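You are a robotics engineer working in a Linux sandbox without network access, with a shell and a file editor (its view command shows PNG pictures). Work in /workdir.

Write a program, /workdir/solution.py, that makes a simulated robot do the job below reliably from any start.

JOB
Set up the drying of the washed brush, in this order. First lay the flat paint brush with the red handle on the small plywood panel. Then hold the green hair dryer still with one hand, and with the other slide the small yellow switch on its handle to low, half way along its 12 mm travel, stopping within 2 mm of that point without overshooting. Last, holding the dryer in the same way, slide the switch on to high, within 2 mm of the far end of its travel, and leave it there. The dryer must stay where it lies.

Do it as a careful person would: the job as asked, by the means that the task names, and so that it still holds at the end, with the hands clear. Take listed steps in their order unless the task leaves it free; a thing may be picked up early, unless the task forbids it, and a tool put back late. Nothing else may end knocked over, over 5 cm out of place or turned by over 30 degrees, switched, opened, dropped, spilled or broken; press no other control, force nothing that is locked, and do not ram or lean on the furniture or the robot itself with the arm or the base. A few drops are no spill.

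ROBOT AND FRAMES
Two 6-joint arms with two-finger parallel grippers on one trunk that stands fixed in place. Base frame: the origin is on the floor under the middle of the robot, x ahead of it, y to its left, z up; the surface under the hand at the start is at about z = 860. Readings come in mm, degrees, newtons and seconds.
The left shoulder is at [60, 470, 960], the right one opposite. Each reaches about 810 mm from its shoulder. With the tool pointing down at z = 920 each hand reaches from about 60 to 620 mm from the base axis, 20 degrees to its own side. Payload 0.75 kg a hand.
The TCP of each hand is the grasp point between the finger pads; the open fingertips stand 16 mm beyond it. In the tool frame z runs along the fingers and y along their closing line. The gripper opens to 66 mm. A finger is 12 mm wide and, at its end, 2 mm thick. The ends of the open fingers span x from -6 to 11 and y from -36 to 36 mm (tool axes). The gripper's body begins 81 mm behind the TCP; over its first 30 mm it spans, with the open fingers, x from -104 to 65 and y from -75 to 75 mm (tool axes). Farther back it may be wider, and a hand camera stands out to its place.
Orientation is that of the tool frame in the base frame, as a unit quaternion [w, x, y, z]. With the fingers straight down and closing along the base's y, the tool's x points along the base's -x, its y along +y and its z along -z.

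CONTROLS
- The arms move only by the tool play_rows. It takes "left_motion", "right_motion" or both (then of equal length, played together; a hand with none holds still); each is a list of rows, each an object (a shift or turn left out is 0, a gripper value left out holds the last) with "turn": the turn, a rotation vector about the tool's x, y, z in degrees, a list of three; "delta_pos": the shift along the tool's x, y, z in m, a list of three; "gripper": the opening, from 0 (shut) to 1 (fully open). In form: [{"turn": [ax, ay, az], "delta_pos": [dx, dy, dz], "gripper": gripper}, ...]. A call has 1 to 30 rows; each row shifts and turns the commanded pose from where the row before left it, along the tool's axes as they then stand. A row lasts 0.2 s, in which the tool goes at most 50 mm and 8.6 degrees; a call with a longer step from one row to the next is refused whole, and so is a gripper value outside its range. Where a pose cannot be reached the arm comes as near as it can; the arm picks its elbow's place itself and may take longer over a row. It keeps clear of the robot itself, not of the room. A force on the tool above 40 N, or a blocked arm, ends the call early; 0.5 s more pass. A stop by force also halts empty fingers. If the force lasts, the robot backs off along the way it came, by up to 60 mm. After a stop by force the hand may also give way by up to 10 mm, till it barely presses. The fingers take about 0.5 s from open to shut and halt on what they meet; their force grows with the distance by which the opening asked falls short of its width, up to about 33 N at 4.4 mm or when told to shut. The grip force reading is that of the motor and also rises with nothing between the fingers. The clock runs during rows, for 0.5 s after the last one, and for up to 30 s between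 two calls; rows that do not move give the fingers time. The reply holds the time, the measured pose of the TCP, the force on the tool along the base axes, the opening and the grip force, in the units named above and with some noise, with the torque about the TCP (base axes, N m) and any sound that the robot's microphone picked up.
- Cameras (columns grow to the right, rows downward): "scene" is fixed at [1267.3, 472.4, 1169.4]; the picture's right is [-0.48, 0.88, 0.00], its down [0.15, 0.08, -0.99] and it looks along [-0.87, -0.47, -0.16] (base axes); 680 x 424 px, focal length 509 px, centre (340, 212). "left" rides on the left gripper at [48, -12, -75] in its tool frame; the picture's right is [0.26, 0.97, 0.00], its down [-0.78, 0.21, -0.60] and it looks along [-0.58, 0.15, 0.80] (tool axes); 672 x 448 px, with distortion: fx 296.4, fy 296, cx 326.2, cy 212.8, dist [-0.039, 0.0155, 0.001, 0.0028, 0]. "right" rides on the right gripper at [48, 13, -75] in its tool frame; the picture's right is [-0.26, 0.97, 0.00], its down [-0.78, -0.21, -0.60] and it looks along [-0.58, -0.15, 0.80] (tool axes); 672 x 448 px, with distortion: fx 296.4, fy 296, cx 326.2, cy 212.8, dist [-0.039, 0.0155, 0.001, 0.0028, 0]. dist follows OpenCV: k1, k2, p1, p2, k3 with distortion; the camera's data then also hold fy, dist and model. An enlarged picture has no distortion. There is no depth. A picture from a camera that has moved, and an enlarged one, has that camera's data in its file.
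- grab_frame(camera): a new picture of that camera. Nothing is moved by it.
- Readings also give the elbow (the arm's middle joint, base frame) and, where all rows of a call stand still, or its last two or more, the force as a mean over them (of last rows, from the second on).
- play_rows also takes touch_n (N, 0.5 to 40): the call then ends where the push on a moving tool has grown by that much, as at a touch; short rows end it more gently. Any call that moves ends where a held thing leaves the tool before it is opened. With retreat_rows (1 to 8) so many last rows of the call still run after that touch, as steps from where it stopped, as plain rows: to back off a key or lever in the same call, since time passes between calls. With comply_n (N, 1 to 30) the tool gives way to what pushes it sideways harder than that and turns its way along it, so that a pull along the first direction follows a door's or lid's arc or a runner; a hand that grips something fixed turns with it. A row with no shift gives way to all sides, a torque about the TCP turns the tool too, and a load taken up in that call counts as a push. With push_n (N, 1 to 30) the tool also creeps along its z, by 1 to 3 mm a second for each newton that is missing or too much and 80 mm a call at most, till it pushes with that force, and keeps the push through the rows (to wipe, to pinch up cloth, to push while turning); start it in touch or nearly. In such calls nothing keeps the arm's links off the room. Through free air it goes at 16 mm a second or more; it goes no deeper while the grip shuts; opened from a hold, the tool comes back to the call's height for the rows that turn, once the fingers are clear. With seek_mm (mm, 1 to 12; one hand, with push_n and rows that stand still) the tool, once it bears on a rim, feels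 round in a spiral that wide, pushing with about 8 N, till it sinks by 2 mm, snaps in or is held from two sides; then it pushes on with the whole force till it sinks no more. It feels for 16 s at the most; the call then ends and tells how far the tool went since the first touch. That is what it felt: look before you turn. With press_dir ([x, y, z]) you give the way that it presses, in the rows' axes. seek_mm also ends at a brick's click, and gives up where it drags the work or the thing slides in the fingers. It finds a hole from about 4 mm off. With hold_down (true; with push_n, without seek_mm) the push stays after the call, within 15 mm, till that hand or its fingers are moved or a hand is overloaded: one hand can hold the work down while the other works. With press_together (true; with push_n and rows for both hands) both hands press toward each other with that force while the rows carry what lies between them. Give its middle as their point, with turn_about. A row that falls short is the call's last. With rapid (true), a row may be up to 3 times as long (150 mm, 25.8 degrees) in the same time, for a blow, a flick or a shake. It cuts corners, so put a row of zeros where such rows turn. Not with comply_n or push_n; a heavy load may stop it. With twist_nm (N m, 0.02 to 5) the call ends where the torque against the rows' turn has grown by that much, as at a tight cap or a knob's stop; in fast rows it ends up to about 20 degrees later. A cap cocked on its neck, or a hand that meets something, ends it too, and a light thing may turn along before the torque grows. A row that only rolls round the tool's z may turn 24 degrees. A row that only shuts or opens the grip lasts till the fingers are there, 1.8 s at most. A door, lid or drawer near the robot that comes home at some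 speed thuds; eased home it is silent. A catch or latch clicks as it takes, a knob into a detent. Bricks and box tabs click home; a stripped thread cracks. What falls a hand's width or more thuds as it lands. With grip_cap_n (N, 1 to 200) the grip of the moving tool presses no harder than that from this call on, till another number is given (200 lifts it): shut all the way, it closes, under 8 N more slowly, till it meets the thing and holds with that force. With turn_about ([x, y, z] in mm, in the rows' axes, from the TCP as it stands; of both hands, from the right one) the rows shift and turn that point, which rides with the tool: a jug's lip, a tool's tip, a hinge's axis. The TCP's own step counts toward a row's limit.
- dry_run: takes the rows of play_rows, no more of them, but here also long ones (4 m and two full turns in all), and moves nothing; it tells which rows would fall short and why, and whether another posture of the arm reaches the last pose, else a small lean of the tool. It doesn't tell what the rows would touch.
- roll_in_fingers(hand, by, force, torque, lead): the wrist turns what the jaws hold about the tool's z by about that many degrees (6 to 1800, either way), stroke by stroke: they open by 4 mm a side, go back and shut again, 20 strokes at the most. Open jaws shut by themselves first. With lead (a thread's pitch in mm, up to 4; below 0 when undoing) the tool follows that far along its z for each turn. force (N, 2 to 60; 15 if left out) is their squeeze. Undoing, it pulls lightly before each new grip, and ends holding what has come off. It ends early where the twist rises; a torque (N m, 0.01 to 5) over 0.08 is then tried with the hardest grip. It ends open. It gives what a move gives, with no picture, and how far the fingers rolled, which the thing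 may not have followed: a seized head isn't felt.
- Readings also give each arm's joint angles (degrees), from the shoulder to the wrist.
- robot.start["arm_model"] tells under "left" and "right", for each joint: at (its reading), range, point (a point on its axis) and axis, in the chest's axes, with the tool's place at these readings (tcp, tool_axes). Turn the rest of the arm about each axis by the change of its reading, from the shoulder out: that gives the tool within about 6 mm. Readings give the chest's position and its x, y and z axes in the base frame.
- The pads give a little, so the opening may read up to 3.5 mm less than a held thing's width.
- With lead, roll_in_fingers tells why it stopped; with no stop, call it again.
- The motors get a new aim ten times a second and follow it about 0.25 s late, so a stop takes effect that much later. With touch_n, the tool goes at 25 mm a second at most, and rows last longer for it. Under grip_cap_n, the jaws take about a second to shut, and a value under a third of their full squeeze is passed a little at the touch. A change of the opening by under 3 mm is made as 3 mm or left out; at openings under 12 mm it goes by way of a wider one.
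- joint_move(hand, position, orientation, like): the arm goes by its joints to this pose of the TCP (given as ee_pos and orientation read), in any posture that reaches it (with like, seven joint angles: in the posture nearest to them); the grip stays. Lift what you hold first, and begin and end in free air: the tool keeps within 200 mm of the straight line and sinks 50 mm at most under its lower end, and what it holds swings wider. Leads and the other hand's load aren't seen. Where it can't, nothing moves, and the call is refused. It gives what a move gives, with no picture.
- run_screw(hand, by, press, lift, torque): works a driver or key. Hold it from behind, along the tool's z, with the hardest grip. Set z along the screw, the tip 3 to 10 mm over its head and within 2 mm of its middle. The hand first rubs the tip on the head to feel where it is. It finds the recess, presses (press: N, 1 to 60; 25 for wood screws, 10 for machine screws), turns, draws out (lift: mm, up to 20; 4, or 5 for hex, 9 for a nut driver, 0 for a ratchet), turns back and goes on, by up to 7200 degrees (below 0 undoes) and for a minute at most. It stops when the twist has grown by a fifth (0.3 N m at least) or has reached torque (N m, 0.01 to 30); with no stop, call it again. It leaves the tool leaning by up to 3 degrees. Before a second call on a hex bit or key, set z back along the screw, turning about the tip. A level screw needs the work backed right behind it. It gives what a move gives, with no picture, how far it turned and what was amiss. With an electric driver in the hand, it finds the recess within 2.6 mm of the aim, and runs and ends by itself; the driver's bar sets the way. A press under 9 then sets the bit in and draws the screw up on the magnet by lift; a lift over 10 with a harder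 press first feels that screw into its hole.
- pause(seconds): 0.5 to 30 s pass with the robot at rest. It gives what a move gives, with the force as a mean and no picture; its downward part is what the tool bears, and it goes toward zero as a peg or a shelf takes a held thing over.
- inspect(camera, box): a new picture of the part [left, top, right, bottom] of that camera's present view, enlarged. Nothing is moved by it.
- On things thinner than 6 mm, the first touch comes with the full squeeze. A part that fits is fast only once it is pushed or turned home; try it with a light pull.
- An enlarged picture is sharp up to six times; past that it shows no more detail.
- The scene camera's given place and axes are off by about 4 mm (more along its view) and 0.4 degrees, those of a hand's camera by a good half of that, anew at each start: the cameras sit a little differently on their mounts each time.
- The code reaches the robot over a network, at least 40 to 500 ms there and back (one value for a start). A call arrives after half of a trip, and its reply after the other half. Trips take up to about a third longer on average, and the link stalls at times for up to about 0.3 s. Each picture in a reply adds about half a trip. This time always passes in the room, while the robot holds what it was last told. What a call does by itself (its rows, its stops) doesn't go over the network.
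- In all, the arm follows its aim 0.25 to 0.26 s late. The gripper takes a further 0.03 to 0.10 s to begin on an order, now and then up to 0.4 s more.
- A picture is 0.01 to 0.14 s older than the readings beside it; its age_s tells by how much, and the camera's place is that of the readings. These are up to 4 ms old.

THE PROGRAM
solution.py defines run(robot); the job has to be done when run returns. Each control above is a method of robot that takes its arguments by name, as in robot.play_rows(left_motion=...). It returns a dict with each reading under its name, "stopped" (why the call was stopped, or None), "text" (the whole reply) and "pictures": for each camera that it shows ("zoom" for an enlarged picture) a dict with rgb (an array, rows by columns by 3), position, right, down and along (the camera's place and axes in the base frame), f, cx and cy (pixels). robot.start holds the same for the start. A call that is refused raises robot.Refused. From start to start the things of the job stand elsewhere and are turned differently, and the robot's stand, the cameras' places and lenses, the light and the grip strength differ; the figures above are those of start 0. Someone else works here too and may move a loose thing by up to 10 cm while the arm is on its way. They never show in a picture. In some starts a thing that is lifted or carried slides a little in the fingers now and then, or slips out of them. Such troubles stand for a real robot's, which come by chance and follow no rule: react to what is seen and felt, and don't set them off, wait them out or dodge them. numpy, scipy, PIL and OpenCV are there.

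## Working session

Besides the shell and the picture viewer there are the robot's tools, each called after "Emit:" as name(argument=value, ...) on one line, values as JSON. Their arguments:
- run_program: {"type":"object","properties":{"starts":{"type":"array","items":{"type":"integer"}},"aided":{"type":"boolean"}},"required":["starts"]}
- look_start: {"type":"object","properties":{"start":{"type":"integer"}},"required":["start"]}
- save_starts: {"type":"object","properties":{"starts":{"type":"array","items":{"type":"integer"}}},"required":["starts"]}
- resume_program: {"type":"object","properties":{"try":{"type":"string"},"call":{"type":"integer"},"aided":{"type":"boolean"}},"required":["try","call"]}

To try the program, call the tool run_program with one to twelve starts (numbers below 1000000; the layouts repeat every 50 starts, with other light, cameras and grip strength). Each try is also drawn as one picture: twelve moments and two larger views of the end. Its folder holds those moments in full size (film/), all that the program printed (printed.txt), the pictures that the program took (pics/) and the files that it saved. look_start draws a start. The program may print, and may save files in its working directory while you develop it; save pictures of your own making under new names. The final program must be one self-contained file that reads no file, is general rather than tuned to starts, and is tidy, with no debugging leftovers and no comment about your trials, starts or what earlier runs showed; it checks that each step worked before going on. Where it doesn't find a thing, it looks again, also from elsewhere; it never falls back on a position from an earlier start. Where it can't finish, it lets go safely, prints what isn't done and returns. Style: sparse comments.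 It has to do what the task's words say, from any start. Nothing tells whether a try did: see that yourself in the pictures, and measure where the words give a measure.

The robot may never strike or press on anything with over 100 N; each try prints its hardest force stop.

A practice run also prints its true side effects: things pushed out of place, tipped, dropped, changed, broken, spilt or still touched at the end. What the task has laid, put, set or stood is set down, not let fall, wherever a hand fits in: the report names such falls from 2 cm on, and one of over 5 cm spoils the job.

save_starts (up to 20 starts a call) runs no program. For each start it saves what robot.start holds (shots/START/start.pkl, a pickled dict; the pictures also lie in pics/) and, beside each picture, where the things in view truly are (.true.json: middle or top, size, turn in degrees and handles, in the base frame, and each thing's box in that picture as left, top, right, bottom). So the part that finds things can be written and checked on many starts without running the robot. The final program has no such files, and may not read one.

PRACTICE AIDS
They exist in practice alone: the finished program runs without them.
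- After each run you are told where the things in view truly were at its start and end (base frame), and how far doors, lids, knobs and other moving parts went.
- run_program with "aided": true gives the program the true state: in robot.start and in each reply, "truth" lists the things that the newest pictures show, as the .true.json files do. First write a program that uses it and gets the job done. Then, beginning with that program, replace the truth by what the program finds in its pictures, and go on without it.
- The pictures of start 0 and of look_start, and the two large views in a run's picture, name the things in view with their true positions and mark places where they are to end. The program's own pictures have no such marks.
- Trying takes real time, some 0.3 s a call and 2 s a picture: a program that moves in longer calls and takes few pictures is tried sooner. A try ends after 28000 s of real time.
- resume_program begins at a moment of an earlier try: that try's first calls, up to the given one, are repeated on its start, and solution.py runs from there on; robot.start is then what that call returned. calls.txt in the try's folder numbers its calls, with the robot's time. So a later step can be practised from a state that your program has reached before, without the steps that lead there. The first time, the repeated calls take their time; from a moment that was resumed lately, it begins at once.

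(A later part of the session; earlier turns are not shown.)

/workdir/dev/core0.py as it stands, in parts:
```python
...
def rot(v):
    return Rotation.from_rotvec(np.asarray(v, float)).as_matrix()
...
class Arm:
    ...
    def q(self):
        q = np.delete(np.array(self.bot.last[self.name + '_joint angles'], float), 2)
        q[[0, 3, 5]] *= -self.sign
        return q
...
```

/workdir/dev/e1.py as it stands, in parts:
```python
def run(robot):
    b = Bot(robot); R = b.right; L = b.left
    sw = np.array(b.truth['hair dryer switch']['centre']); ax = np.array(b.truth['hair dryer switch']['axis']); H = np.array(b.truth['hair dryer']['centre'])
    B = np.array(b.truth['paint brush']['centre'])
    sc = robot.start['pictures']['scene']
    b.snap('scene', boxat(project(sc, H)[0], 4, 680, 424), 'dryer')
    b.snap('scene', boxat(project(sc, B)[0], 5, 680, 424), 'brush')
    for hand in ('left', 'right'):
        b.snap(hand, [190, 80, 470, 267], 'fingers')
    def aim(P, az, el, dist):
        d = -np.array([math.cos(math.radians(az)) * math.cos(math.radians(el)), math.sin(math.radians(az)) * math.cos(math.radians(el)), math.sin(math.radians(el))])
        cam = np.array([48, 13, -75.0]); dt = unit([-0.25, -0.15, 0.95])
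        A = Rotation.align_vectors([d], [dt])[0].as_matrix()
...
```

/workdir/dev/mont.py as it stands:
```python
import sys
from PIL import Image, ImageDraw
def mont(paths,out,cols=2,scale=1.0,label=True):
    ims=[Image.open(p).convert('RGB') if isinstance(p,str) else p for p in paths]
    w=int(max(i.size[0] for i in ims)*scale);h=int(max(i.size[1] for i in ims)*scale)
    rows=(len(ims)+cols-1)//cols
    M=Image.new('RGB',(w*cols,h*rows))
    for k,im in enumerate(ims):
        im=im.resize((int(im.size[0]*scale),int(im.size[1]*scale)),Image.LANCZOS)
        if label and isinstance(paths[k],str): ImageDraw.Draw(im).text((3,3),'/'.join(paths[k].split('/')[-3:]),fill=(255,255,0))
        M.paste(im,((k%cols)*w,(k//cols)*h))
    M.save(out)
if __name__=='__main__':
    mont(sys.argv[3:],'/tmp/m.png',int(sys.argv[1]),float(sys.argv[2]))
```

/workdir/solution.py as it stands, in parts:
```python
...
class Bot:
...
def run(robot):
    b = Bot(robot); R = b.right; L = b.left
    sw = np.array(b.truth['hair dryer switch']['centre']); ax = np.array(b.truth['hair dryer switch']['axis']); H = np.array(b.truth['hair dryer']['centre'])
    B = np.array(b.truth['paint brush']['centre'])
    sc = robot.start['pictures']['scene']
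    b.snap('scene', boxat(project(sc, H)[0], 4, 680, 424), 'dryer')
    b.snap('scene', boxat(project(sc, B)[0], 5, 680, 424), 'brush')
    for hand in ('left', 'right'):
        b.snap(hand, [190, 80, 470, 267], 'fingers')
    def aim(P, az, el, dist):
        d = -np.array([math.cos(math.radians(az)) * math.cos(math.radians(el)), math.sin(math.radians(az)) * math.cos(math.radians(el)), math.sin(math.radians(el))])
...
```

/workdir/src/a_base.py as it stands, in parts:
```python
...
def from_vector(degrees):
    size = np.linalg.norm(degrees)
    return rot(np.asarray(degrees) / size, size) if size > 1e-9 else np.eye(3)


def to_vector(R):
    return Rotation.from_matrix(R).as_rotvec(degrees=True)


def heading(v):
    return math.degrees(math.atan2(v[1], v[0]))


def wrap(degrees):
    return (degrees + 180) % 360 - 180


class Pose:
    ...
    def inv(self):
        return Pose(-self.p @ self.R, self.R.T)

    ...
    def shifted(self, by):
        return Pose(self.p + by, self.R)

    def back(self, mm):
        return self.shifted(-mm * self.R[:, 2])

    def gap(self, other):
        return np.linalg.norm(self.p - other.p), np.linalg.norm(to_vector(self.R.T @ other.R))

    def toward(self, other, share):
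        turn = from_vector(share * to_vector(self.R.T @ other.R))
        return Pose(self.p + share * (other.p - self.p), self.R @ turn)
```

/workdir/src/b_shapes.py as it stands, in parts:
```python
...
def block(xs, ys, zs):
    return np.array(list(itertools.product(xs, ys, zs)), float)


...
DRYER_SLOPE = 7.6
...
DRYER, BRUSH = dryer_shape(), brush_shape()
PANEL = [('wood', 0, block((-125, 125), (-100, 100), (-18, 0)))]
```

View /tmp/m.png

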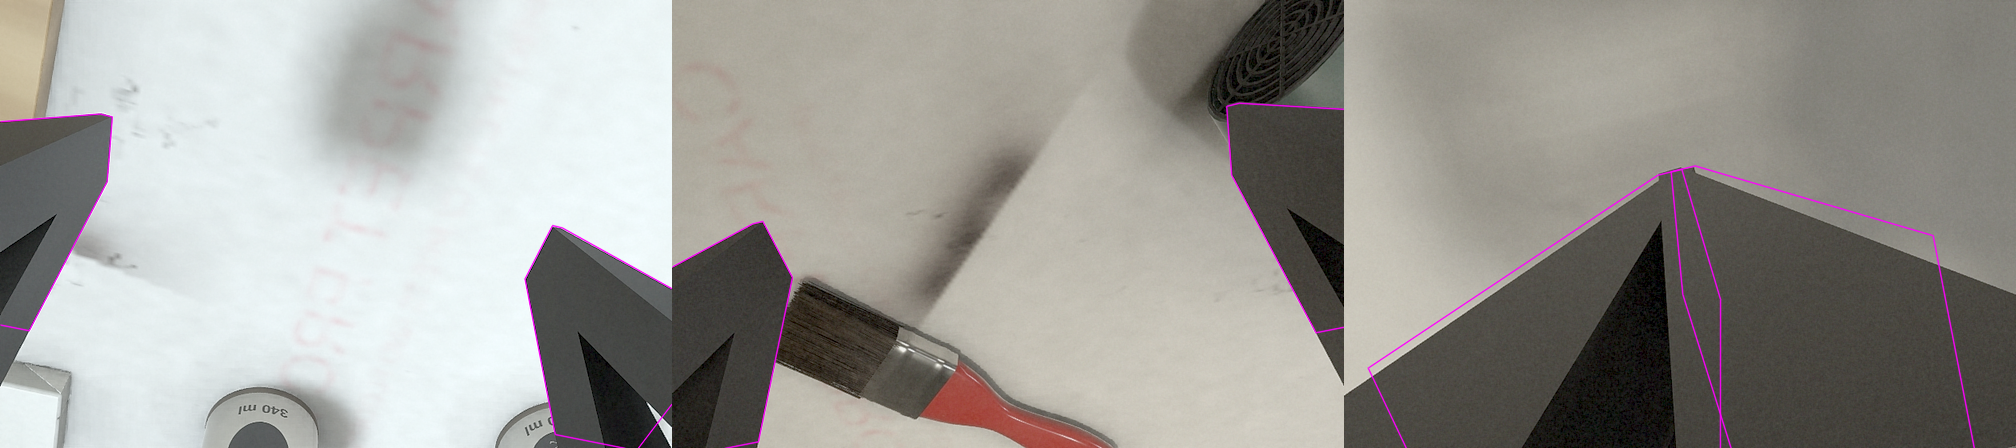

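```bash
cd /workdir; cat >> src/b_shapes.py <<'E'
def fingers(width, length=25):
    """The two wedges of the gripper in the tool frame, from their tips back."""
    return [('finger', 0, np.array([[x, side * (width / 2 + y), 16 - d] for d in (0, length)
                                    for x in (8.7 + 0.18 * d, -1.2 - 0.35 * d) for y in (0.1 * d - 0.36, 1.25 + 0.53 * d)]))
            for side in (1, -1)]


E
cat > src/c_vision.py <<'E'
# ---------------------------------------------------------------- pictures

def ramp(value, low, high):
    return np.clip((value - low) / (high - low), 0, 1).astype(np.float32)


def white_of(rgb):
    pixels = cv2.blur(rgb, (5, 5))[::3, ::3].reshape(-1, 3).astype(float) + 1
    r, g, b = pixels.T
    pixels = pixels[(abs(np.log(g / r)) < 0.17) & (np.log(g / b) < 0.22) & (pixels.max(1) < 245)]
    return np.median(pixels[pixels[:, 1] >= np.percentile(pixels[:, 1], 75)], axis=0)


class View:
    """A picture without distortion, with its camera and a map of how well each pixel fits each colour."""

    def __init__(self, picture, white, shift=(0, 0, 0)):
        rgb, self.f, self.centre = picture['rgb'], picture['f'], np.array([picture['cx'], picture['cy']])
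        if 'dist' in picture:
            lens = np.array([[self.f, 0, picture['cx']], [0, picture['fy'], picture['cy']], [0, 0, 1]])
            plain = np.array([[self.f, 0, picture['cx']], [0, self.f, picture['cy']], [0, 0, 1]])
            maps = cv2.initUndistortRectifyMap(lens, np.array(picture['dist'], float), None, plain, rgb.shape[1::-1], cv2.CV_32FC1)
            rgb = cv2.remap(rgb, *maps, cv2.INTER_CUBIC, borderMode=cv2.BORDER_REPLICATE)
        axes = np.column_stack([picture['right'], picture['down'], picture['along']])
        self.camera = Pose(picture['position'] + np.asarray(shift), Rotation.from_matrix(axes).as_matrix())
        self.size = np.array(rgb.shape[1::-1])
        self.sharp = cv2.GaussianBlur(rgb.astype(np.float32), (0, 0), 0.6)
        soft = cv2.GaussianBlur(rgb.astype(np.float32), (0, 0), 1.1) / white.astype(np.float32)
        r, g, b = cv2.split(np.log(soft + 0.03))
        self.light = soft[..., 1]
        green, lit = ramp(g - r, 0.01, 0.11), ramp(soft.max(2), 0.06, 0.12)
        red = ramp(r - g, 0.25, 0.65) * ramp(g - b, 0.45, 0.3)
        self.colour = {'green': green * lit, 'plate': 1 - green, 'yellow': ramp(g - b, 0.15, 0.55), 'red': red * lit,
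                       'wood': ramp(g - b, 0.08, 0.28) * ramp(r - g, 0.04, 0.14) * lit * (1 - red),
                       'bristle': ramp(self.light, 0.5, 0.2), 'finger': ramp(self.light, 0.6, 0.3)}
        self.hidden = np.zeros(rgb.shape[:2], np.uint8)

    def project(self, points):
        local = self.camera.inv(points)
        return local[..., :2] / np.maximum(local[..., 2:], 1) * self.f + self.centre

    def on_plane(self, uv, z):
        ray = self.camera.R @ np.r_[(uv - self.centre) / self.f, 1]
        return self.camera.p + ray * (z - self.camera.p[2]) / min(ray[2], -1e-3)

    def hull(self, points):
        points = points[self.camera.inv(points)[:, 2] > 8]
        if len(points) < 3:
            return points[:0], np.zeros((0, 2))
        uv = self.project(points)
        order = cv2.convexHull(uv.astype(np.float32), returnPoints=False)[:, 0]
        return points[order], uv[order]

    def paint(self, clouds, scale=1.0):
        mask = np.zeros((self.size[::-1] * scale).astype(int), np.uint8)
        for points in clouds:
            uv = self.hull(points)[1]
            if len(uv) > 2:
                cv2.fillConvexPoly(mask, np.clip(uv * scale * 8, -2e5, 2e5).astype(np.int32), 1, shift=3)
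        return mask

    def hide(self, clouds, margin):
        self.hidden |= cv2.dilate(self.paint(clouds), np.ones((2 * margin + 1,) * 2, np.uint8))

    def box(self, points, margin):
        uv = self.project(points)
        low, high = uv.min(0), uv.max(0)
        size = self.size * np.clip(max((high - low + 2 * margin) / self.size), 1 / 6, 1)
        corner = np.clip((low + high - size) / 2, 0, self.size - size)
        return [int(v) for v in (*corner, *(corner + size))]


def sample(image, uv):
    uv = uv.astype(np.float32)
    return cv2.remap(image, uv[..., 0], uv[..., 1], cv2.INTER_LINEAR, borderMode=cv2.BORDER_REPLICATE)


def within(polygon, uv):
    if len(polygon) < 3:
        return np.zeros(len(uv), bool)
    edge, rel = np.roll(polygon, -1, 0) - polygon, uv[:, None] - polygon
    return (edge[:, 0] * rel[..., 1] - edge[:, 1] * rel[..., 0] >= 0).all(1)


def placed(shape, pose, slide=0.0):
    return [pose(points + slide * Y * (colour == 'yellow')) for colour, _, points in shape]


def outline(view, shape, pose, slide):
    """Per part, the points of its outline that ought to show, and the outline's normals in the picture."""
    hulls = [view.hull(points) for points in placed(shape, pose, slide)]
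    for k, ((colour, layer, _), (corners, uv)) in enumerate(zip(shape, hulls)):
        if colour not in view.colour or len(uv) < 3:
            continue
        edge = np.roll(uv, -1, 0) - uv
        length = np.linalg.norm(edge, axis=1) + 1e-9
        ends = np.cumsum(length)
        at = np.arange(0, ends[-1], np.clip(ends[-1] / 80, 2, 8))
        i = np.searchsorted(ends, at, 'right')
        share = (1 - (ends[i] - at) / length[i])[:, None]
        depth = view.camera.inv(corners)[:, 2:]
        j = (i + 1) % len(uv)
        share = share * depth[i] / (share * depth[i] + (1 - share) * depth[j])
        points = corners[i] + share * (corners[j] - corners[i])
        normals = np.c_[edge[i, 1], -edge[i, 0]] / length[i, None]
        pixels = view.project(points)
        keep = ((pixels > 4) & (pixels < view.size - 5)).all(1)
        keep[keep] = view.hidden[tuple(pixels[keep].round().astype(int).T[::-1])] == 0
        for m, (_, other_layer, _) in enumerate(shape):
            if m != k and (other_layer >= layer or shape[m][0] == colour):
                keep[keep] = ~within(hulls[m][1], (pixels + 1.5 * normals)[keep])
        if keep.any():
            yield colour, points[keep], normals[keep]


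def find_edges(view, colour, pixels, normals, reach):
    """How far along each normal the colour ends, and whether it does."""
    steps = np.arange(-reach - 5, reach + 5.01, 0.5)
    lines = pixels[:, None] + steps[:, None] * normals[:, None]
    total = np.cumsum(sample(view.colour[colour], lines), axis=1)
    fall = (2 * total[:, 8:-8] - total[:, :-16] - total[:, 16:]) / 8
    best = np.argmax(fall * (1 - 0.3 * (steps[8:-8] / (reach + 1)) ** 2), axis=1)
    rows = np.arange(len(pixels))[:, None]
    near = best[:, None] + 8 + np.arange(-3, 6)
    contrast = np.linalg.norm(np.gradient(sample(view.sharp, lines), axis=1), axis=2)[rows, near]
    weight = np.maximum(contrast - 0.7 * contrast.max(1, keepdims=True), 0) + 1e-9
    offset = (steps[near] * weight).sum(1) / weight.sum(1)
    covered = sample(view.hidden, (pixels + offset[:, None] * normals)[:, None])[:, 0]
    return offset, (fall[rows[:, 0], best] > 0.4) & (covered == 0)


class Fit:
    """Fits a shape's pose, and the slide of its switch, to the edges in one or more views."""

    def __init__(self, views, shape, pose, prior, reaches, slide=0.0):
        self.pose, self.slide = pose, slide
        for reach in reaches:
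            self.match(views, shape, reach)
            for _ in range(3):
                self.step(prior, reach)
        self.match(views, shape, reaches[-1])

    def match(self, views, shape, reach):
        self.pairs, hits = [], {}
        for view in views:
            for colour, points, normals in outline(view, shape, self.pose, self.slide):
                pixels, per_mm = view.project(points), view.f / view.camera.inv(points)[:, 2].mean()
                offset, found = find_edges(view, colour, pixels, normals, int(np.clip(reach * per_mm, 2, 90)))
                hits.setdefault(colour, []).extend(found & (abs(offset) < 1.5 + 0.01 * math.sqrt(view.f) * per_mm ** 0.5 + 0.15 * per_mm))
                sliding = Y * (colour == 'yellow')
                own = self.pose.inv(points[found]) - self.slide * sliding
                self.pairs.append((view, own, sliding, normals[found], (pixels + offset[:, None] * normals)[found], per_mm,
                                   {'bristle': 0.8, 'red': 0.3, 'green': 0.2, 'wood': 0.4}.get(colour, 0.08)))
        self.count = {colour: int(np.sum(hit)) for colour, hit in hits.items()}
        self.share = {colour: float(np.mean(hit)) for colour, hit in hits.items()}

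    def moved(self, x):
        return Pose(self.pose.p + x[3:6], from_vector(x[:3]) @ self.pose.R), self.slide + x[6]

    def step(self, prior, reach):
        def errors(x):
            pose, slide = self.moved(x)
            misses = [((view.project(pose(own + slide * sliding)) - seen) * normals).sum(1) / math.hypot(0.5, rough * per_mm, 0.15 * reach * per_mm)
                      for view, own, sliding, normals, seen, per_mm, rough in self.pairs]
            return np.concatenate(misses + [prior(pose)])

        now = errors(np.zeros(7))
        slope = np.column_stack([(errors(0.01 * e) - now) / 0.01 for e in np.eye(7)])
        n = sum(len(pair[1]) for pair in self.pairs)
        weight = np.ones(len(now))
        weight[:n] = 0.3 / (1 + (now[:n] / 2) ** 2) ** 2
        normal = slope.T @ (slope * weight[:, None]) + np.eye(7) * 0.002
        self.pose, self.slide = self.moved(-np.linalg.solve(normal, slope.T @ (weight * now)))

    def shows(self, colour, count, share=0.6):
        return self.count.get(colour, 0) >= count and self.share[colour] >= share


class Thing:
    """A thing that lies on the table: its shape, main colour, and the height and slope at which its frame rests."""

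    def __init__(self, name, shape, colour, height, slope=0.0, rock=0.0):
        self.name, self.shape, self.colour, self.height, self.slope, self.rock = name, shape, colour, height, slope, rock
        self.pose = None

    def lying(self, x, y, yaw):
        return Pose((x, y, TABLE + self.height), rot(Z, yaw) @ rot(X, self.slope) @ rot(Y, -self.rock))

    def prior(self, tilt, height):
        def errors(pose):
            off = to_vector(self.lying(0, 0, pose.yaw).R.T @ pose.R)
            return [off[0] / tilt, off[1] / math.hypot(tilt, self.rock), (pose.p[2] - TABLE - self.height) / height]
        return errors

    def guesses(self, view):
        """Rough poses, best first, from the overlap of the shape with patches of its colour."""
        mask = ((view.colour[self.colour] > 0.6) & (view.hidden == 0)).astype(np.uint8)
        mask = cv2.morphologyEx(mask, cv2.MORPH_OPEN, np.ones((3, 3), np.uint8))
        count, labels, stats, centres = cv2.connectedComponentsWithStats(cv2.dilate(mask, np.ones((7, 7), np.uint8)))
        clouds = [points[::max(1, len(points) // 50) | 1] for colour, _, points in self.shape if colour == self.colour]
        middle = np.vstack(clouds).mean(0)
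        spots = {k: view.on_plane(centres[k], self.lying(0, 0, 0)(middle)[2]) for k in range(1, count) if stats[k, 4] > 120}
        spots = {k: p for k, p in spots.items() if 120 < p[0] < 900 and abs(p[1]) < 850}
        mask = mask * np.isin(labels, list(spots))
        seen = cv2.resize(mask.astype(np.float32), None, fx=0.5, fy=0.5, interpolation=cv2.INTER_AREA)
        clear = view.hidden[::2, ::2] == 0

        def overlap(x):
            pose = self.lying(x[0], x[1], x[2])
            pose = pose.shifted(-(pose.R @ middle) * [1, 1, 0])
            drawn = (view.paint([pose(points) for points in clouds], 0.5) > 0) & clear
            both = seen[drawn].sum()
            return both / (seen.sum() + drawn.sum() - both + 1), pose

        found = []
        for k in sorted(spots, key=lambda k: -stats[k, 4])[:2]:
            for yaw in range(0, 360, 45):
                x = np.array([*spots[k][:2], yaw])
                best = overlap(x)
                for size in (24, 12, 6, 3):
                    for _ in range(6):
                        steps = [sign * size * e for e in np.diag([1, 1, 0.7]) for sign in (1, -1)]
                        trial, step = max(((overlap(x + step), step) for step in steps), key=lambda t: t[0][0])
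                        if trial[0] <= best[0]:
                            break
                        best, x = trial, x + step
                found.append(best)
        found.sort(key=lambda f: -f[0])
        return [pose for i, (score, pose) in enumerate(found) if score > max(0.2, 0.75 * found[0][0])
                and all(pose.gap(other)[1] > 15 for _, other in found[:i])][:3]

    def find(self, view, tilt, height):
        fits = [Fit([view], self.shape, pose, self.prior(tilt, height), (12, 8, 5, 3, 2)) for pose in self.guesses(view)]
        fits = [fit for fit in fits if fit.shows(self.colour, 25, 0.45)]
        return max(fits, key=lambda fit: sum(fit.count.values()), default=None)


def near(pose, mm, degrees):
    return lambda other: np.r_[(other.p - pose.p) / mm, to_vector(pose.R.T @ other.R) / degrees]


E
cat > dev/util.py <<'E'
import sys,pickle,json,time
for f in ('a_base','b_shapes','c_vision'): exec(open(f'/workdir/src/{f}.py').read())
np.set_printoptions(precision=2,suppress=True,linewidth=200)
def quat2R(q): return Rotation.from_quat([q[1], q[2], q[3], q[0]]).as_matrix()
def draw(view,shape,pose,slide=0,gamma=0.75,im=None):
    if im is None:
        im=(255*(np.clip(view.sharp,0,255)/255.)**gamma).astype(np.uint8); im[view.hidden>0]=im[view.hidden>0]//2+np.array([0,0,60],np.uint8)
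    for c,P,n in outline(view,shape,pose,slide):
        for u in view.project(P): cv2.circle(im,tuple((u*8).astype(int)),6,(255,0,255),-1,cv2.LINE_AA,3)
    return im
def true_poses(T):
    out={}
    if 'paint brush' in T: b=T['paint brush']; out['brush']=Pose(b['centre'],rot(Z,b['yaw']))
    if 'plywood painting panel' in T: b=T['plywood painting panel']; out['panel']=Pose(np.add(b['centre'],[0,0,9]),rot(Z,b['yaw']))
    if 'hair dryer' in T:
        b=T['hair dryer']; rock=0 if b['tilt']<=8 else math.sqrt(b['tilt']**2-7.8**2)
        R=rot(Z,b['yaw'])@rot(X,7.7)@rot(Y,-rock); out['dryer']=Pose(np.array(b['centre'])+R@[41.6,-13,16],R)
    return out
def things(): return dict(brush=Thing('brush',BRUSH,'red',8),panel=Thing('panel',PANEL,'wood',18),dryer=Thing('dryer',DRYER,'green',45.3,DRYER_SLOPE,4.5))
def grid(ims,cols,out='/tmp/m.png',scale=1):
    h=max(i.shape[0] for i in ims);w=max(i.shape[1] for i in ims); rows=-(-len(ims)//cols); M=np.zeros((rows*h,cols*w,3),np.uint8)
    for k,i in enumerate(ims): M[k//cols*h:k//cols*h+i.shape[0],k%cols*w:k%cols*w+i.shape[1]]=i
    cv2.imwrite(out,cv2.resize(M,None,fx=scale,fy=scale,interpolation=cv2.INTER_AREA)[...,::-1])
E
cat > /tmp/t1.py <<'E'
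exec(open('/workdir/dev/util.py').read())
ims=[]
for s in range(20):
    d=pickle.load(open(f'shots/{s}/start.pkl','rb'))
    T=true_poses({x['name']:x for x in json.load(open(f'shots/{s}/pics/000_scene.true.json'))['things']})
    pic=d['pictures']['scene']; v=View(pic,white_of(pic['rgb'])); im=None; msg=f'{s:2d}'; t=time.time()
    for n,th in things().items():
        f=th.find(v,1,6)
        if f is None: msg+=f' | {n} NONE'; continue
        im=draw(v,th.shape,f.pose,f.slide,im=im)
        dy=wrap(f.pose.yaw-T[n].yaw); dy=(dy+90)%180-90 if n=='panel' else dy
        msg+=f' | {n} {(f.pose.p-T[n].p).round()} {dy:.0f} {f.count[th.colour]} {f.share[th.colour]:.2f}'
    print(msg,round(time.time()-t,1)); ims.append(im)
grid(ims[:6],3)
E
python3 /tmp/t1.py
```

```text
 0 | brush [17. 15. -0.] 1 37 0.97 | panel [-29. -15. -14.] -1 76 0.95 | dryer [10.  5. -2.] 0 99 0.69 0.7
 1 | brush [3. 8. 5.] -1 46 0.65 | panel [-14.  -1.  -7.] 0 79 0.99 | dryer [-1.  1.  2.] -0 122 0.88 1.0
 2 | brush [ 5.  7. 12.] -1 68 0.91 | panel [-21.  19.  -1.] 1 78 0.97 | dryer [-5.  4.  7.] 1 107 0.67 0.8
 3 | brush [18.  6.  4.] -1 65 0.78 | panel [-1.  2. -8.] 0 77 0.96 | dryer [ 3.  3. -3.] 1 108 0.68 0.8
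 4 | brush [ 10. -25.  -0.] 0 64 0.93 | panel [ 4. -1.  3.] 1 82 0.99 | dryer [6. 2. 6.] 1 158 0.92 0.9
 5 | brush [-0.  4. -1.] 1 43 0.88 | panel [-3. -5. -5.] -1 55 0.69 | dryer [-4. -1. -2.] 0 96 0.76 0.6
 6 | brush [-8.  8.  3.] -0 79 0.91 | panel [-11.   7.  -1.] -0 79 0.99 | dryer [-6.  5.  3.] -0 155 0.96 0.7
 7 | brush [-23.  -1.  -1.] -0 50 0.89 | panel [-10.   6.   5.] -1 79 0.99 | dryer [-16.   3.   2.] 0 121 0.85 0.5
 8 | brush [9. 2. 6.] 1 98 1.00 | panel [-1.  8.  3.] 0 79 0.99 | dryer [ 9. -1.  9.] 2 130 0.78 1.0
 9 | brush [  2. -13.  11.] 1 87 0.95 | panel [-6. -8.  7.] 1 79 0.99 | dryer [ 6. -9. 12.] 2 137 0.88 0.8
10 | brush [5. 1. 4.] -0 47 0.85 | panel [5. 1. 0.] 0 80 1.00 | dryer [4. 1. 2.] -0 141 0.83 0.6
11 | brush [15.  6.  5.] 0 37 0.90 | panel [-9. -2. -2.] 1 78 0.97 | dryer [ 6. -0.  4.] 1 130 0.81 0.6
12 | brush [12.  3.  6.] -0 56 0.90 | panel [-2.  1.  4.] -0 80 1.00 | dryer [2. 0. 4.] -0 120 0.68 0.7
13 | brush [10. -2.  1.] -0 99 0.94 | panel [-4. -1. -5.] 1 79 0.99 | dryer [ 5. -7. -1.] 0 126 0.85 0.9
14 | brush [ 3. -1. -2.] -1 88 0.87 | panel [ 2. -0. -2.] 0 80 1.00 | dryer [ 8. -2.  1.] -0 137 0.94 0.7
15 | brush [11.  8. -3.] 1 57 0.97 | panel [ 4.  1. -5.] 0 61 0.98 | dryer [ 7.  5. -3.] -0 129 0.81 0.7
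16 | brush [14. -3.  1.] -0 99 0.96 | panel [-3.  0. -5.] 1 79 0.99 | dryer [ 4. -3. -2.] 0 135 0.82 0.8
17 | brush [-1. -3.  2.] -3 106 0.95 | panel [7. 5. 9.] -0 69 0.86 | dryer [15. -2. 11.] 1 106 0.70 1.0
18 | brush [16.  7.  7.] 0 57 0.85 | panel [4. 5. 2.] 0 80 1.00 | dryer [11.  4.  4.] 1 101 0.71 0.7
19 | brush [0. 0. 7.] 1 89 0.95 | panel [-17.   7.   7.] 0 79 0.99 | dryer [-1. -5. 12.] 1 125 0.81 1.0
```

```bash
cd /workdir; cat > src/d_arm.py <<'E'
# ---------------------------------------------------------------- arms

UPPER_ARM, FOREARM, HAND = math.hypot(60, 300), 300.0, 200.0
ELBOW_OFFSET = math.degrees(math.atan2(60, 300))
LIMITS = np.array([[-175, -104, 2, -175, -105, -175], [175, 70, 178, 175, 126, 175]], float)
OPEN = 66.0
STILL = {'delta_pos': [0, 0, 0]}


class Arm:
    def __init__(self, link, name):
        self.link, self.name = link, name
        self.side = 1 if name == 'left' else -1
        self.shoulder = np.array(link.last['chest position']) + [60, 470 * self.side, 0]
        self.aim = self.pose
        self.mount = np.zeros(3)
        self.white = white_of(link.last['pictures'][name]['rgb'])
        self.other = None

    def read(self, key):
        return self.link.last[f'{self.name}_{key}']

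    @property
    def pose(self):
        return Pose(self.read('ee_pos'), Rotation.from_quat(np.roll(self.read('orientation'), -1)).as_matrix())

    @property
    def joints(self):
        return np.delete(self.read('joint angles'), 2) * [-self.side, 1, 1, -self.side, 1, -self.side]

    @property
    def width(self):
        return self.read('gripper_width')

    def links(self, q):
        base = rot(Z, q[0])
        elbow = self.shoulder + UPPER_ARM * (base @ rot(Y, q[1] + ELBOW_OFFSET))[:, 2]
        forearm = base @ rot(Y, q[1] + q[2])
        wrist = elbow + FOREARM * forearm[:, 2]
        R = forearm @ rot(Z, q[3]) @ rot(Y, q[4]) @ rot(Z, q[5])
        return elbow, wrist, Pose(wrist + HAND * R[:, 2], R)

    def solve(self, pose, roll=0.0):
        """Joint angles for a pose with the elbow up and the forearm's roll near the given one; None out of reach."""
        w = pose.back(HAND).p - self.shoulder
        d = np.linalg.norm(w)
        if not 100 < d < UPPER_ARM + FOREARM:
            return None
        lean = math.degrees(math.atan2(math.hypot(w[0], w[1]), w[2]))
        a = math.degrees(math.acos((UPPER_ARM ** 2 + d * d - FOREARM ** 2) / (2 * UPPER_ARM * d)))
        b = math.degrees(math.acos((FOREARM ** 2 + d * d - UPPER_ARM ** 2) / (2 * FOREARM * d)))
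        M = (rot(Z, heading(w)) @ rot(Y, lean + b)).T @ pose.R
        wrist = [heading(M[:2, 2]), math.degrees(math.acos(min(1, max(-1, M[2, 2])))), heading((-M[2, 0], M[2, 1]))]
        if abs(wrap(wrist[0] - roll)) > 90:
            wrist = [wrap(wrist[0] + 180), -wrist[1], wrap(wrist[2] + 180)]
        return np.array([heading(w), lean - a - ELBOW_OFFSET, a + b + ELBOW_OFFSET, *wrist])

    def play(self, poses, **options):
        """Leads the commanded pose through the poses; tells whether it got to the end."""
        for i in range(0, len(poses), 30):
            part = poses[i:i + 30]
            steps = [a.inv @ b for a, b in zip([self.aim] + part, part)]
            rows = [{'delta_pos': list(step.p / 1000), 'turn': list(to_vector(step.R))} for step in steps]
            reply = self.link.call('play_rows', **{self.name + '_motion': rows}, **options)
            self.aim = part[-1]
            if reply['stopped']:
                self.aim = self.pose
                return False
        return True

    def line(self, goal, pace=25, **options):
        mm, degrees = self.aim.gap(goal)
        n = max(1, math.ceil(max(mm / pace, degrees / 6)))
        return self.play([self.aim.toward(goal, k / n) for k in range(1, n + 1)] + [goal], **options)

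    def swing(self, goal):
        q0, q1 = self.solve(self.aim, self.joints[3]), self.solve(goal)
        n = 1
        while True:
            path = [self.links(q0 + (q1 - q0) * k / n)[2] for k in range(n + 1)]
            if all(a.gap(b)[0] < 35 and a.gap(b)[1] < 8 for a, b in zip(path, path[1:])):
                return self.play(path[1:] + [goal])
            n += 1

    def shift_to(self, goal, **options):
        """Moves the command by what the reading lacks of the goal."""
        now = self.pose
        return self.line(Pose(self.aim.p + goal.p - now.p, goal.R @ now.R.T @ self.aim.R), **options)

    def jaws(self, mm, **options):
        rows = [{'gripper': mm / OPEN}, STILL, STILL]
        self.link.call('play_rows', **{self.name + '_motion': rows}, **options)

    def see(self, box=None):
        picture = self.link.picture(self.name, box)
        view = View(picture, self.white, self.pose.R @ self.mount)
        view.hide(placed(fingers(self.width, 62), self.pose), int(1 + view.f / 100))
        return view

    def calibrate(self):
        view = View(self.link.picture(self.name, [180, 70, 480, 270]), self.white)
        fit = Fit([view], fingers(self.width), self.pose, near(self.pose, 4, 0.05), (8, 5, 3, 1.5, 1))
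        self.mount = -self.pose.inv(fit.pose.p)
        return fit


class Link:
    def __init__(self, robot):
        self.robot, self.last = robot, robot.start

    def call(self, name, **arguments):
        reply = getattr(self.robot, name)(**arguments)
        if 'left_ee_pos' in reply:
            self.last = reply
        return reply

    def picture(self, camera, box=None):
        if box is None:
            return self.call('grab_frame', camera=camera)['pictures'][camera]
        return self.call('inspect', camera=camera, box=box)['pictures']['zoom']


E
cat > dev/dbg.py <<'E'
import pickle
np.set_printoptions(precision=2, suppress=True, linewidth=200)
LOG, TRUTH = [], {}
_call = Link.call
def _logged(self, name, **kw):
    if not TRUTH: TRUTH.update({t['name']: t for t in self.robot.start.get('truth', [])})
    r = _call(self, name, **kw)
    TRUTH.update({t['name']: t for t in r.get('truth', [])})
    if r.get('stopped'): print('   [stopped]', r['stopped'])
    if r.get('pictures'):
        pic = dict(list(r['pictures'].values())[0]); pic['jpg'] = cv2.imencode('.png', pic.pop('rgb'))[1]
        LOG.append(dict(cam=kw['camera'], zoom=name == 'inspect', pic=pic, state={k: v for k, v in self.last.items() if k not in ('pictures', 'text', 'truth', 'arm_model')}, truth=dict(TRUTH)))
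    return r
Link.call = _logged
def save_log(): pickle.dump(LOG, open('log.pkl', 'wb'))
def true_poses(T):
    out={}
    if 'paint brush' in T: b=T['paint brush']; out['brush']=Pose(b['centre'],rot(Z,b['yaw']))
    if 'plywood painting panel' in T: b=T['plywood painting panel']; out['panel']=Pose(np.add(b['centre'],[0,0,9]),rot(Z,b['yaw']))
    if 'hair dryer' in T:
        b=T['hair dryer']; rock=0 if b['tilt']<=8 else math.sqrt(b['tilt']**2-7.8**2)
        R=rot(Z,b['yaw'])@rot(X,7.7)@rot(Y,-rock); out['dryer']=Pose(np.array(b['centre'])+R@[41.6,-13,16],R)
    return out
E
cat > dev/e2.py <<'E'
def run(robot):
    try: go(robot)
    finally: save_log()
def go(robot):
    link = Link(robot); R = Arm(link, 'right'); L = Arm(link, 'left')
    dryer = Thing('dryer',DRYER,'green',45.3,DRYER_SLOPE,4.5)
    f = R.calibrate(); print('mount', R.mount, f.count, f.share)
    D = true_poses(TRUTH)['dryer']; D0 = D
    L.swing(Pose((330, 330, 1080), rot(Y, 180)))
    Rt = np.column_stack([Y, X, -Z])
    def rel(y, z): return Pose(np.array([0, y, z]) - Rt @ [8.7, 0, 16], Rt)
    print(R.solve(D @ rel(-15, 100)))
    R.swing(D @ rel(-15, 130))
    v = R.see(); f = dryer.find(v, 3, 10); D = f.pose
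    def rep(tag, f):
        tip = (f.pose.inv @ R.pose)([8.7, 0, 16]); e = (R.pose.inv @ D0) @ (R.pose.inv @ f.pose).inv
        print(tag, 'tip', tip, 'read', (D0.inv @ R.pose)([8.7, 0, 16]), 'cmd', (D0.inv @ R.aim)([8.7, 0, 16]), 's %.2f' % f.slide, TRUTH['hair dryer switch']['now'], TRUTH['hair dryer']['centre'], 'err', e.p, to_vector(e.R), 'F', np.array(R.read('force')) @ D0.R, f.count, flush=True)
    rep('wide', f)
    R.jaws(0)
    def look(tag, reaches=(4, 2, 1, 0.5)):
        nonlocal D, s
        z = R.see(v0box())
        f = Fit([z], DRYER, D, near(D, 10, 5), reaches, s); D = f.pose; s = f.slide; rep(tag, f)
    s = 0
    def v0box():
        v.camera = R.pose @ cam
        return v.box(D(block((-22, 22), (-14, 28), (0,))), 5)
    cam = R.pose.inv @ v.camera
    for y, z in [(-15, 50), (-15, 15), (-15, 4), (-15, 3.5), (-11, 3.5)]:
        R.shift_to(D @ rel(y, z), pace=15); look('go %s %s' % (y, z))
    for k in range(34):
        R.line(R.aim.shifted(D.R @ Y * 0.8)); look('p%d' % k, (3, 1, 0.5))
        if s > 11.7 and k > 25: break
    R.line(R.aim.shifted(D.R @ Y * -10)); look('back')
    R.line(R.aim.back(80))
E
cat src/a_base.py src/b_shapes.py src/c_vision.py src/d_arm.py dev/dbg.py dev/e2.py > solution.py
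```

```text
(no output)
```

Emit:
run_program(starts=[14], aided=true)

```text
start 14: the program crashed; ended at 9 s after 4 calls; force stops 0; side effects: none; picture: runs/005_start14/film.png
truly, at the start (base frame, mm): paint brush middle [511.0, -387.0, 868.0], turned -109.0 degrees; plywood painting panel middle [452.0, 176.0, 869.0], turned 174.0 degrees; hair dryer middle [408.0, -69.0, 891.0], turned -115.0 degrees; hair dryer switch middle [377.0, -101.0, 910.0], slid to -0.0 (shut 0.0, open 12.0)
truly, at the end (base frame, mm): paint brush middle [511.0, -387.0, 868.0], turned -109.0 degrees; plywood painting panel middle [452.0, 176.0, 869.0], turned 174.0 degrees; hair dryer middle [408.0, -69.0, 891.0], turned -115.0 degrees; hair dryer switch middle [377.0, -101.0, 910.0], slid to -0.0 (shut 0.0, open 12.0); black spray can middle [635.0, 500.0, 943.0], turned -80.0 degrees
truly, parts that move: hair dryer switch slides from 0 (shut) to 12 (open) mm: -0 at the start, -0 to -0 on the way, -0 at the end
mount [-0.21 -0.18  2.07] {'finger': 34} {'finger': 0.3238095238095238}
[ 57.08  23.21  66.23  -7.63  89.49 -97.92]
Traceback (most recent call last):
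  File "solution.py", line 520, in run
    try: go(robot)
         ~~^^^^^^^
  File "solution.py", line 532, in go
    v = R.see(); f = dryer.find(v, 3, 10); D = f.pose
                                               ^^^^^^
AttributeError: 'NoneType' object has no attribute 'pose'
```

```bash
cd /workdir; cat >> dev/util.py <<'E'
def load(run):
    log=pickle.load(open(f'/workdir/runs/{run}/log.pkl','rb'))
    for e in log:
        if 'jpg' in e['pic']: e['pic']['rgb']=cv2.imdecode(e['pic'].pop('jpg'),1)
    return log
def toolpose(e,h=None):
    h=h or e['cam']; return Pose(e['state'][h+'_ee_pos'],quat2R(e['state'][h+'_orientation']))
E
cat > /tmp/t2.py <<'E'
exec(open('/workdir/dev/util.py').read())
log=load('005_start14'); d=pickle.load(open('shots/14/start.pkl','rb')); w=white_of(d['pictures']['right']['rgb']); print(w)
v=View(log[0]['pic'],w); T=toolpose(log[0]); f=Fit([v],fingers(66),T,near(T,4,0.05),(8,5,3,1.5,1))
v2=View(log[1]['pic'],w); v2.hide(placed(fingers(66,62),toolpose(log[1])),3)
th=things()['dryer']; g=th.guesses(v2); print(len(g))
grid([draw(v,fingers(66),f.pose),draw(v2,DRYER,g[0] if g else true_poses(log[1]['truth'])['dryer'])],2)
E
python3 /tmp/t2.py
```

```text
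[233. 212. 191.]
1
```

View /tmp/m.png

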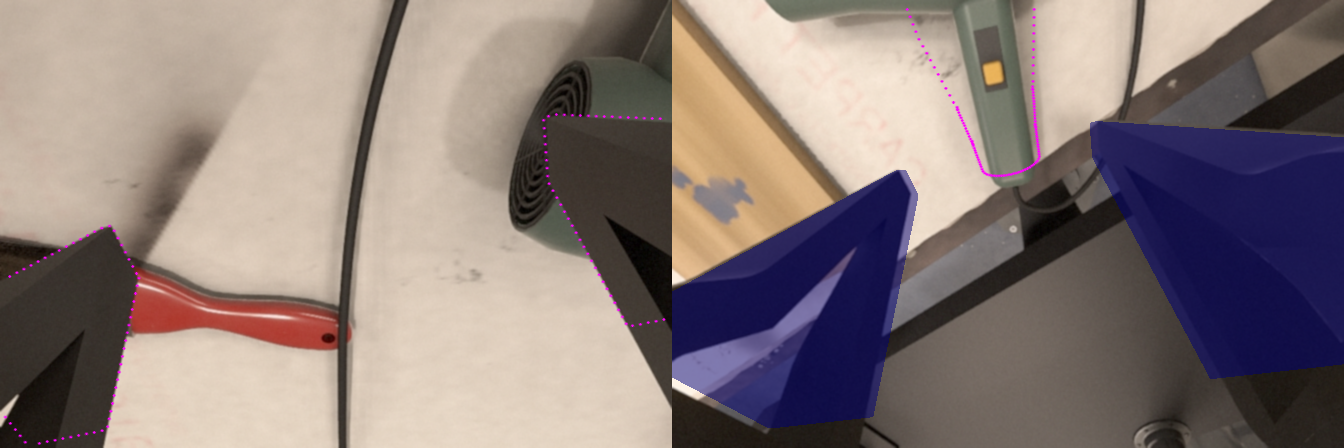

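```bash
cd /workdir; python3 - <<'E'
import re
p='src/c_vision.py'; s=open(p).read()
a=s.index("        found = []\n        for k in sorted(spots"); b=s.index("def near(pose")
s=s[:a]+'''        def climb(x):
            best = overlap(x)
            for size in (24, 12, 6, 3):
                for _ in range(6):
                    steps = [sign * size * e for e in np.diag([1, 1, 0.7]) for sign in (1, -1)]
                    trial, step = max(((overlap(x + step), step) for step in steps), key=lambda t: t[0][0])
                    if trial[0] <= best[0]:
                        break
                    best, x = trial, x + step
            return best

        found = sorted((climb(np.array([*spots[k][:2], yaw])) for k in sorted(spots, key=lambda k: -stats[k, 4])[:2]
                        for yaw in range(0, 360, 45)), key=lambda f: -f[0])
        if spots and self.pose:
            found.insert(0, climb(np.array([*self.pose(middle)[:2], self.pose.yaw])))
        least = max([0.2] + [0.7 * score for score, _ in found])
        found = [pose for score, pose in found if score > least]
        return [pose for i, pose in enumerate(found) if all(pose.gap(other)[1] > 15 for other in found[:i])][:4]

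    def find(self, view, tilt, height):
        fits = [Fit([view], self.shape, pose, self.prior(tilt, height), (12, 8, 5, 3, 2)) for pose in self.guesses(view)]
        fits = [fit for fit in fits if fit.shows(self.colour, 25, 0.45)]
        return max(fits, key=lambda fit: sum(fit.count.values()), default=None)


'''+s[b:]
open(p,'w').write(s)
p='src/d_arm.py'; s=open(p).read()
a=s.index("    def see(self"); b=s.index("class Link")
s=s[:a]+'''    def see(self, around=None):
        """The hand camera's view, enlarged on some points if these are given."""
        box = None
        if around is not None:
            self.wide.camera = self.pose @ self.lens.shifted(self.mount)
            box = self.wide.box(around, 6)
        picture = self.link.picture(self.name, box)
        if box is None and self.width > OPEN - 0.5 and not self.calibrated:
            self.calibrate(picture)
        view = View(picture, self.white, self.pose.R @ self.mount)
        view.hide(placed(fingers(self.width, 62), self.pose), int(1 + view.f / 100))
        return view

    def calibrate(self, picture):
        """Finds how the camera sits on its mount from the open fingertips, against the brightest of all backgrounds."""
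        self.backdrop = np.maximum(self.backdrop, picture['rgb'])
        view = View({**picture, 'rgb': self.backdrop}, self.white)
        pose = self.pose
        for reaches in ((8, 5, 3), (2, 1, 1)):
            view.hidden = view.paint(placed(fingers(OPEN, 62, 22), pose))
            fit = Fit([view], fingers(OPEN), pose, near(self.pose, 4, 0.05), reaches)
            pose = fit.pose
        if fit.shows('finger', 30, 0.5):
            self.mount = -self.pose.inv(pose.p)
        self.calibrated = fit.shows('finger', 60, 0.9)
        return fit


'''+s[b:]
s=s.replace('''        self.mount = np.zeros(3)
        self.white = white_of(link.last['pictures'][name]['rgb'])
''','''        picture = link.last['pictures'][name]
        self.white = white_of(picture['rgb'])
        self.wide = View(picture, self.white)
        self.lens = self.pose.inv @ self.wide.camera
        self.mount, self.backdrop, self.calibrated = np.zeros(3), 0 * picture['rgb'], False
        if self.width > OPEN - 0.5:
            self.calibrate(picture)
''')
open(p,'w').write(s)
p='src/b_shapes.py'; s=open(p).read()
s=s.replace("def fingers(width, length=25):","def fingers(width, length=25, start=0):").replace("for d in (0, length)","for d in (start, length)")
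open(p,'w').write(s)
p='dev/e2.py'; s=open(p).read()
a=s.index("    f = R.calibrate()"); b=s.index("    def rep(")
s=s[:a]+'''    print('mount', R.mount, R.calibrated)
    D = true_poses(TRUTH)['dryer']; D0 = D; dryer.pose = D
    L.swing(Pose((330, 330, 1080), rot(Y, 180)))
    Rt = np.column_stack([Y, X, -Z])
    def rel(y, z): return Pose(np.array([0, y, z]) - Rt @ [8.7, 0, 16], Rt)
    R.swing(Pose((450, -600, 1000), rot(Y, 180))); R.see(); print('mount', R.mount, R.calibrated)
    R.swing(D @ rel(50, 170))
    v = R.see(); f = dryer.find(v, 3, 10); D = f.pose; print('mount', R.mount, R.calibrated)
'''+s[b:]
s=s.replace("z = R.see(v0box())","z = R.see(D(block((-22, 22), (-14, 28), (0,))))")
a=s.index("    def v0box"); b=s.index("    for y, z in")
s=s[:a]+s[b:]
s=s.replace("[(-15, 50),","[(-15, 100), (-15, 50),").replace("look('go %s %s' % (y, z))","look('go %s %s' % (y, z), (8, 5, 3, 1, 0.5))")
open('dev/e2.py','w').write(s)
E
cat > /tmp/t3.py <<'E'
exec(open('/workdir/dev/util.py').read()); exec(open('/workdir/src/d_arm.py').read())
class Rb: pass
for s in range(20):
    r=Rb(); r.start=pickle.load(open(f'shots/{s}/start.pkl','rb')); l=Link(r); m=''
    for h in ('left','right'):
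        a=Arm(l,h); f=a.calibrate(r.start['pictures'][h]); m+=f' {h} {a.mount} {f.count} {f.share.get("finger",0):.2f} {a.lens.p} {a.white}'
    print(s,m)
E
python3 /tmp/t3.py; cat src/a_base.py src/b_shapes.py src/c_vision.py src/d_arm.py dev/dbg.py dev/e2.py > solution.py
```

```text
0  left [ 2.38  0.55 -2.07] {'finger': 84} 0.98 [ 47.3  -13.25 -74.65] [206. 219. 220.] right [-2.71  0.96  2.68] {'finger': 60} 0.70 [ 49.35  11.65 -75.18] [182. 176. 160.]
1  left [ 0.7   1.94 -0.56] {'finger': 84} 0.97 [ 47.1  -13.25 -74.7 ] [236. 217. 197.] right [-3.15  4.07  4.06] {'finger': 84} 0.97 [ 48.6   11.4  -75.21] [223. 202. 180.]
2  left [-2.88  0.76  2.33] {'finger': 71} 0.84 [ 48.37 -12.5  -74.87] [229. 218. 204.] right [-0.01  0.5  -0.96] {'finger': 48} 0.57 [ 46.32  13.74 -75.01] [218. 206. 188.]
3  left [ 1.49  0.19 -3.47] {'finger': 75} 0.88 [ 47.02 -13.3  -74.78] [223. 207. 193.] right [-1.99  2.31  0.  ] {'finger': 86} 0.99 [ 48.95  10.9  -75.26] [207. 195. 179.]
4  left [-0.51 -0.34  0.55] {'finger': 67} 0.77 [ 47.82 -13.2  -74.68] [215. 210. 195.] right [-1.42  1.56 -2.42] {'finger': 85} 0.98 [ 49.58  12.26 -74.97] [211. 196. 174.]
5  left [-0.12  1.43 -1.04] {'finger': 84} 0.99 [ 47.05 -12.06 -74.75] [204. 200. 188.] right [0.07 0.41 1.82] {'finger': 55} 0.65 [ 46.1   11.7  -75.38] [214. 207. 191.]
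6  left [0.07 0.92 1.32] {'finger': 73} 0.83 [ 47.3  -12.55 -74.54] [210. 201. 187.] right [-1.53  4.95  0.88] {'finger': 73} 0.86 [ 47.35  11.2  -75.31] [227. 206. 184.]
7  left [-1.65  1.89 -1.05] {'finger': 75} 0.88 [ 47.55 -12.85 -74.65] [191. 181. 168.] right [-0.84 -1.48  1.66] {'finger': 64} 0.76 [ 47.55  10.9  -75.21] [214. 196. 179.]
8  left [ 0.18 -1.16 -1.23] {'finger': 79} 0.91 [ 48.1  -12.2  -74.47] [220. 209. 192.] right [ 1.72 -1.26 -1.01] {'finger': 85} 0.99 [ 47.33  13.81 -75.02] [210. 199. 183.]
9  left [-2.52  0.52  2.81] {'finger': 85} 0.96 [ 47.92 -12.35 -74.69] [221. 202. 187.] right [ 0.19 -3.7   0.2 ] {'finger': 69} 0.78 [ 47.92  13.79 -75.23] [222. 204. 188.]
10  left [ 4.09 -0.12 -2.13] {'finger': 77} 0.91 [ 47.35 -13.   -74.88] [227. 210. 192.] right [-2.61 -0.87  0.91] {'finger': 79} 0.93 [ 49.08  11.95 -75.08] [217. 200. 182.]
11  left [-0.72  1.21 -1.2 ] {'finger': 64} 0.74 [ 48.15 -11.95 -74.74] [222. 212. 203.] right [ 2.65 -1.12 -1.28] {'finger': 85} 0.99 [ 46.29  14.18 -75.24] [220. 211. 203.]
12  left [ 1.09  2.53 -0.64] {'finger': 80} 0.90 [ 48.17 -12.2  -74.67] [236. 228. 204.] right [ 1.3  -1.24 -0.66] {'finger': 59} 0.69 [ 46.58  13.64 -75.21] [228. 212. 193.]
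13  left [ 0.48 -0.41 -1.54] {'finger': 69} 0.81 [ 47.95 -11.95 -74.64] [219. 212. 194.] right [0. 0. 0.] {'finger': 39} 0.45 [ 46.08  13.04 -75.11] [226. 212. 191.]
14  left [-1.61  0.73  1.48] {'finger': 74} 0.85 [ 47.67 -12.5  -74.68] [222. 206. 188.] right [0. 0. 0.] {'finger': 25} 0.28 [ 46.5   12.23 -75.2 ] [233. 212. 191.]
15  left [ 0.73 -4.1  -4.56] {'finger': 72} 0.86 [ 47.95 -12.35 -74.94] [198. 192. 177.] right [-1.43  0.75  2.92] {'finger': 72} 0.85 [ 46.3   13.18 -74.93] [212. 198. 184.]
16  left [ 4.63  0.66 -2.51] {'finger': 72} 0.83 [ 47.95 -12.1  -74.56] [203. 201. 191.] right [ 4.05 -0.25 -2.92] {'finger': 67} 0.75 [ 45.97  13.94 -75.22] [223. 211. 201.]
17  left [-6.17  3.07  5.11] {'finger': 75} 0.87 [ 48.37 -12.5  -74.87] [222. 206. 184.] right [ 2.3  -1.03 -2.51] {'finger': 75} 0.86 [ 48.25  14.3  -75.23] [217. 201. 182.]
18  left [0.19 0.79 3.64] {'finger': 80} 0.92 [ 47.6  -12.3  -74.51] [230. 205. 176.] right [ 0.37 -1.45 -0.26] {'finger': 51} 0.60 [ 46.52  12.59 -74.92] [235. 213. 187.]
19  left [ 0.51 -2.64  0.31] {'finger': 65} 0.76 [ 47.87 -12.35 -74.79] [229. 212. 202.] right [ 1.67 -2.5   3.99] {'finger': 84} 0.97 [ 46.55  13.75 -75.11] [99. 88. 73.]
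```

Emit:
run_program(starts=[14], aided=true)

```text
start 14: the program crashed; ended at 0 s after 0 calls; force stops 0; side effects: none; picture: runs/006_start14/film.png
truly, at the start (base frame, mm): paint brush middle [511.0, -387.0, 868.0], turned -109.0 degrees; plywood painting panel middle [452.0, 176.0, 869.0], turned 174.0 degrees; hair dryer middle [408.0, -69.0, 891.0], turned -115.0 degrees; hair dryer switch middle [377.0, -101.0, 910.0], slid to -0.0 (shut 0.0, open 12.0)
truly, at the end (base frame, mm): paint brush middle [511.0, -387.0, 868.0], turned -109.0 degrees; plywood painting panel middle [452.0, 176.0, 869.0], turned 174.0 degrees; hair dryer middle [408.0, -69.0, 891.0], turned -115.0 degrees; hair dryer switch middle [377.0, -101.0, 910.0], slid to -0.0 (shut 0.0, open 12.0)
truly, parts that move: hair dryer switch slides from 0 (shut) to 12 (open) mm: -0 at the start, -0 to -0 on the way, -0 at the end
mount [0. 0. 0.] False
Traceback (most recent call last):
  File "solution.py", line 542, in run
    try: go(robot)
         ~~^^^^^^^
  File "solution.py", line 548, in go
    D = true_poses(TRUTH)['dryer']; D0 = D; dryer.pose = D
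        ~~~~~~~~~~~~~~~~~^^^^^^^^^
KeyError: 'dryer'
```

```bash
cd /workdir; python3 - <<'E'
p='dev/dbg.py'; s=open(p).read()
s=s.replace("    if not TRUTH: TRUTH.update({t['name']: t for t in self.robot.start.get('truth', [])})\n","")
s+='''_init = Link.__init__
def _init2(self, robot):
    _init(self, robot); TRUTH.update({t['name']: t for t in robot.start.get('truth', [])})
Link.__init__ = _init2
'''
open(p,'w').write(s)
E
cat src/a_base.py src/b_shapes.py src/c_vision.py src/d_arm.py dev/dbg.py dev/e2.py > solution.py; python3 dev/mont.py 2 0.8 shots/19/pics/000_right.png shots/19/pics/000_left.png
```

```text
(no output)
```

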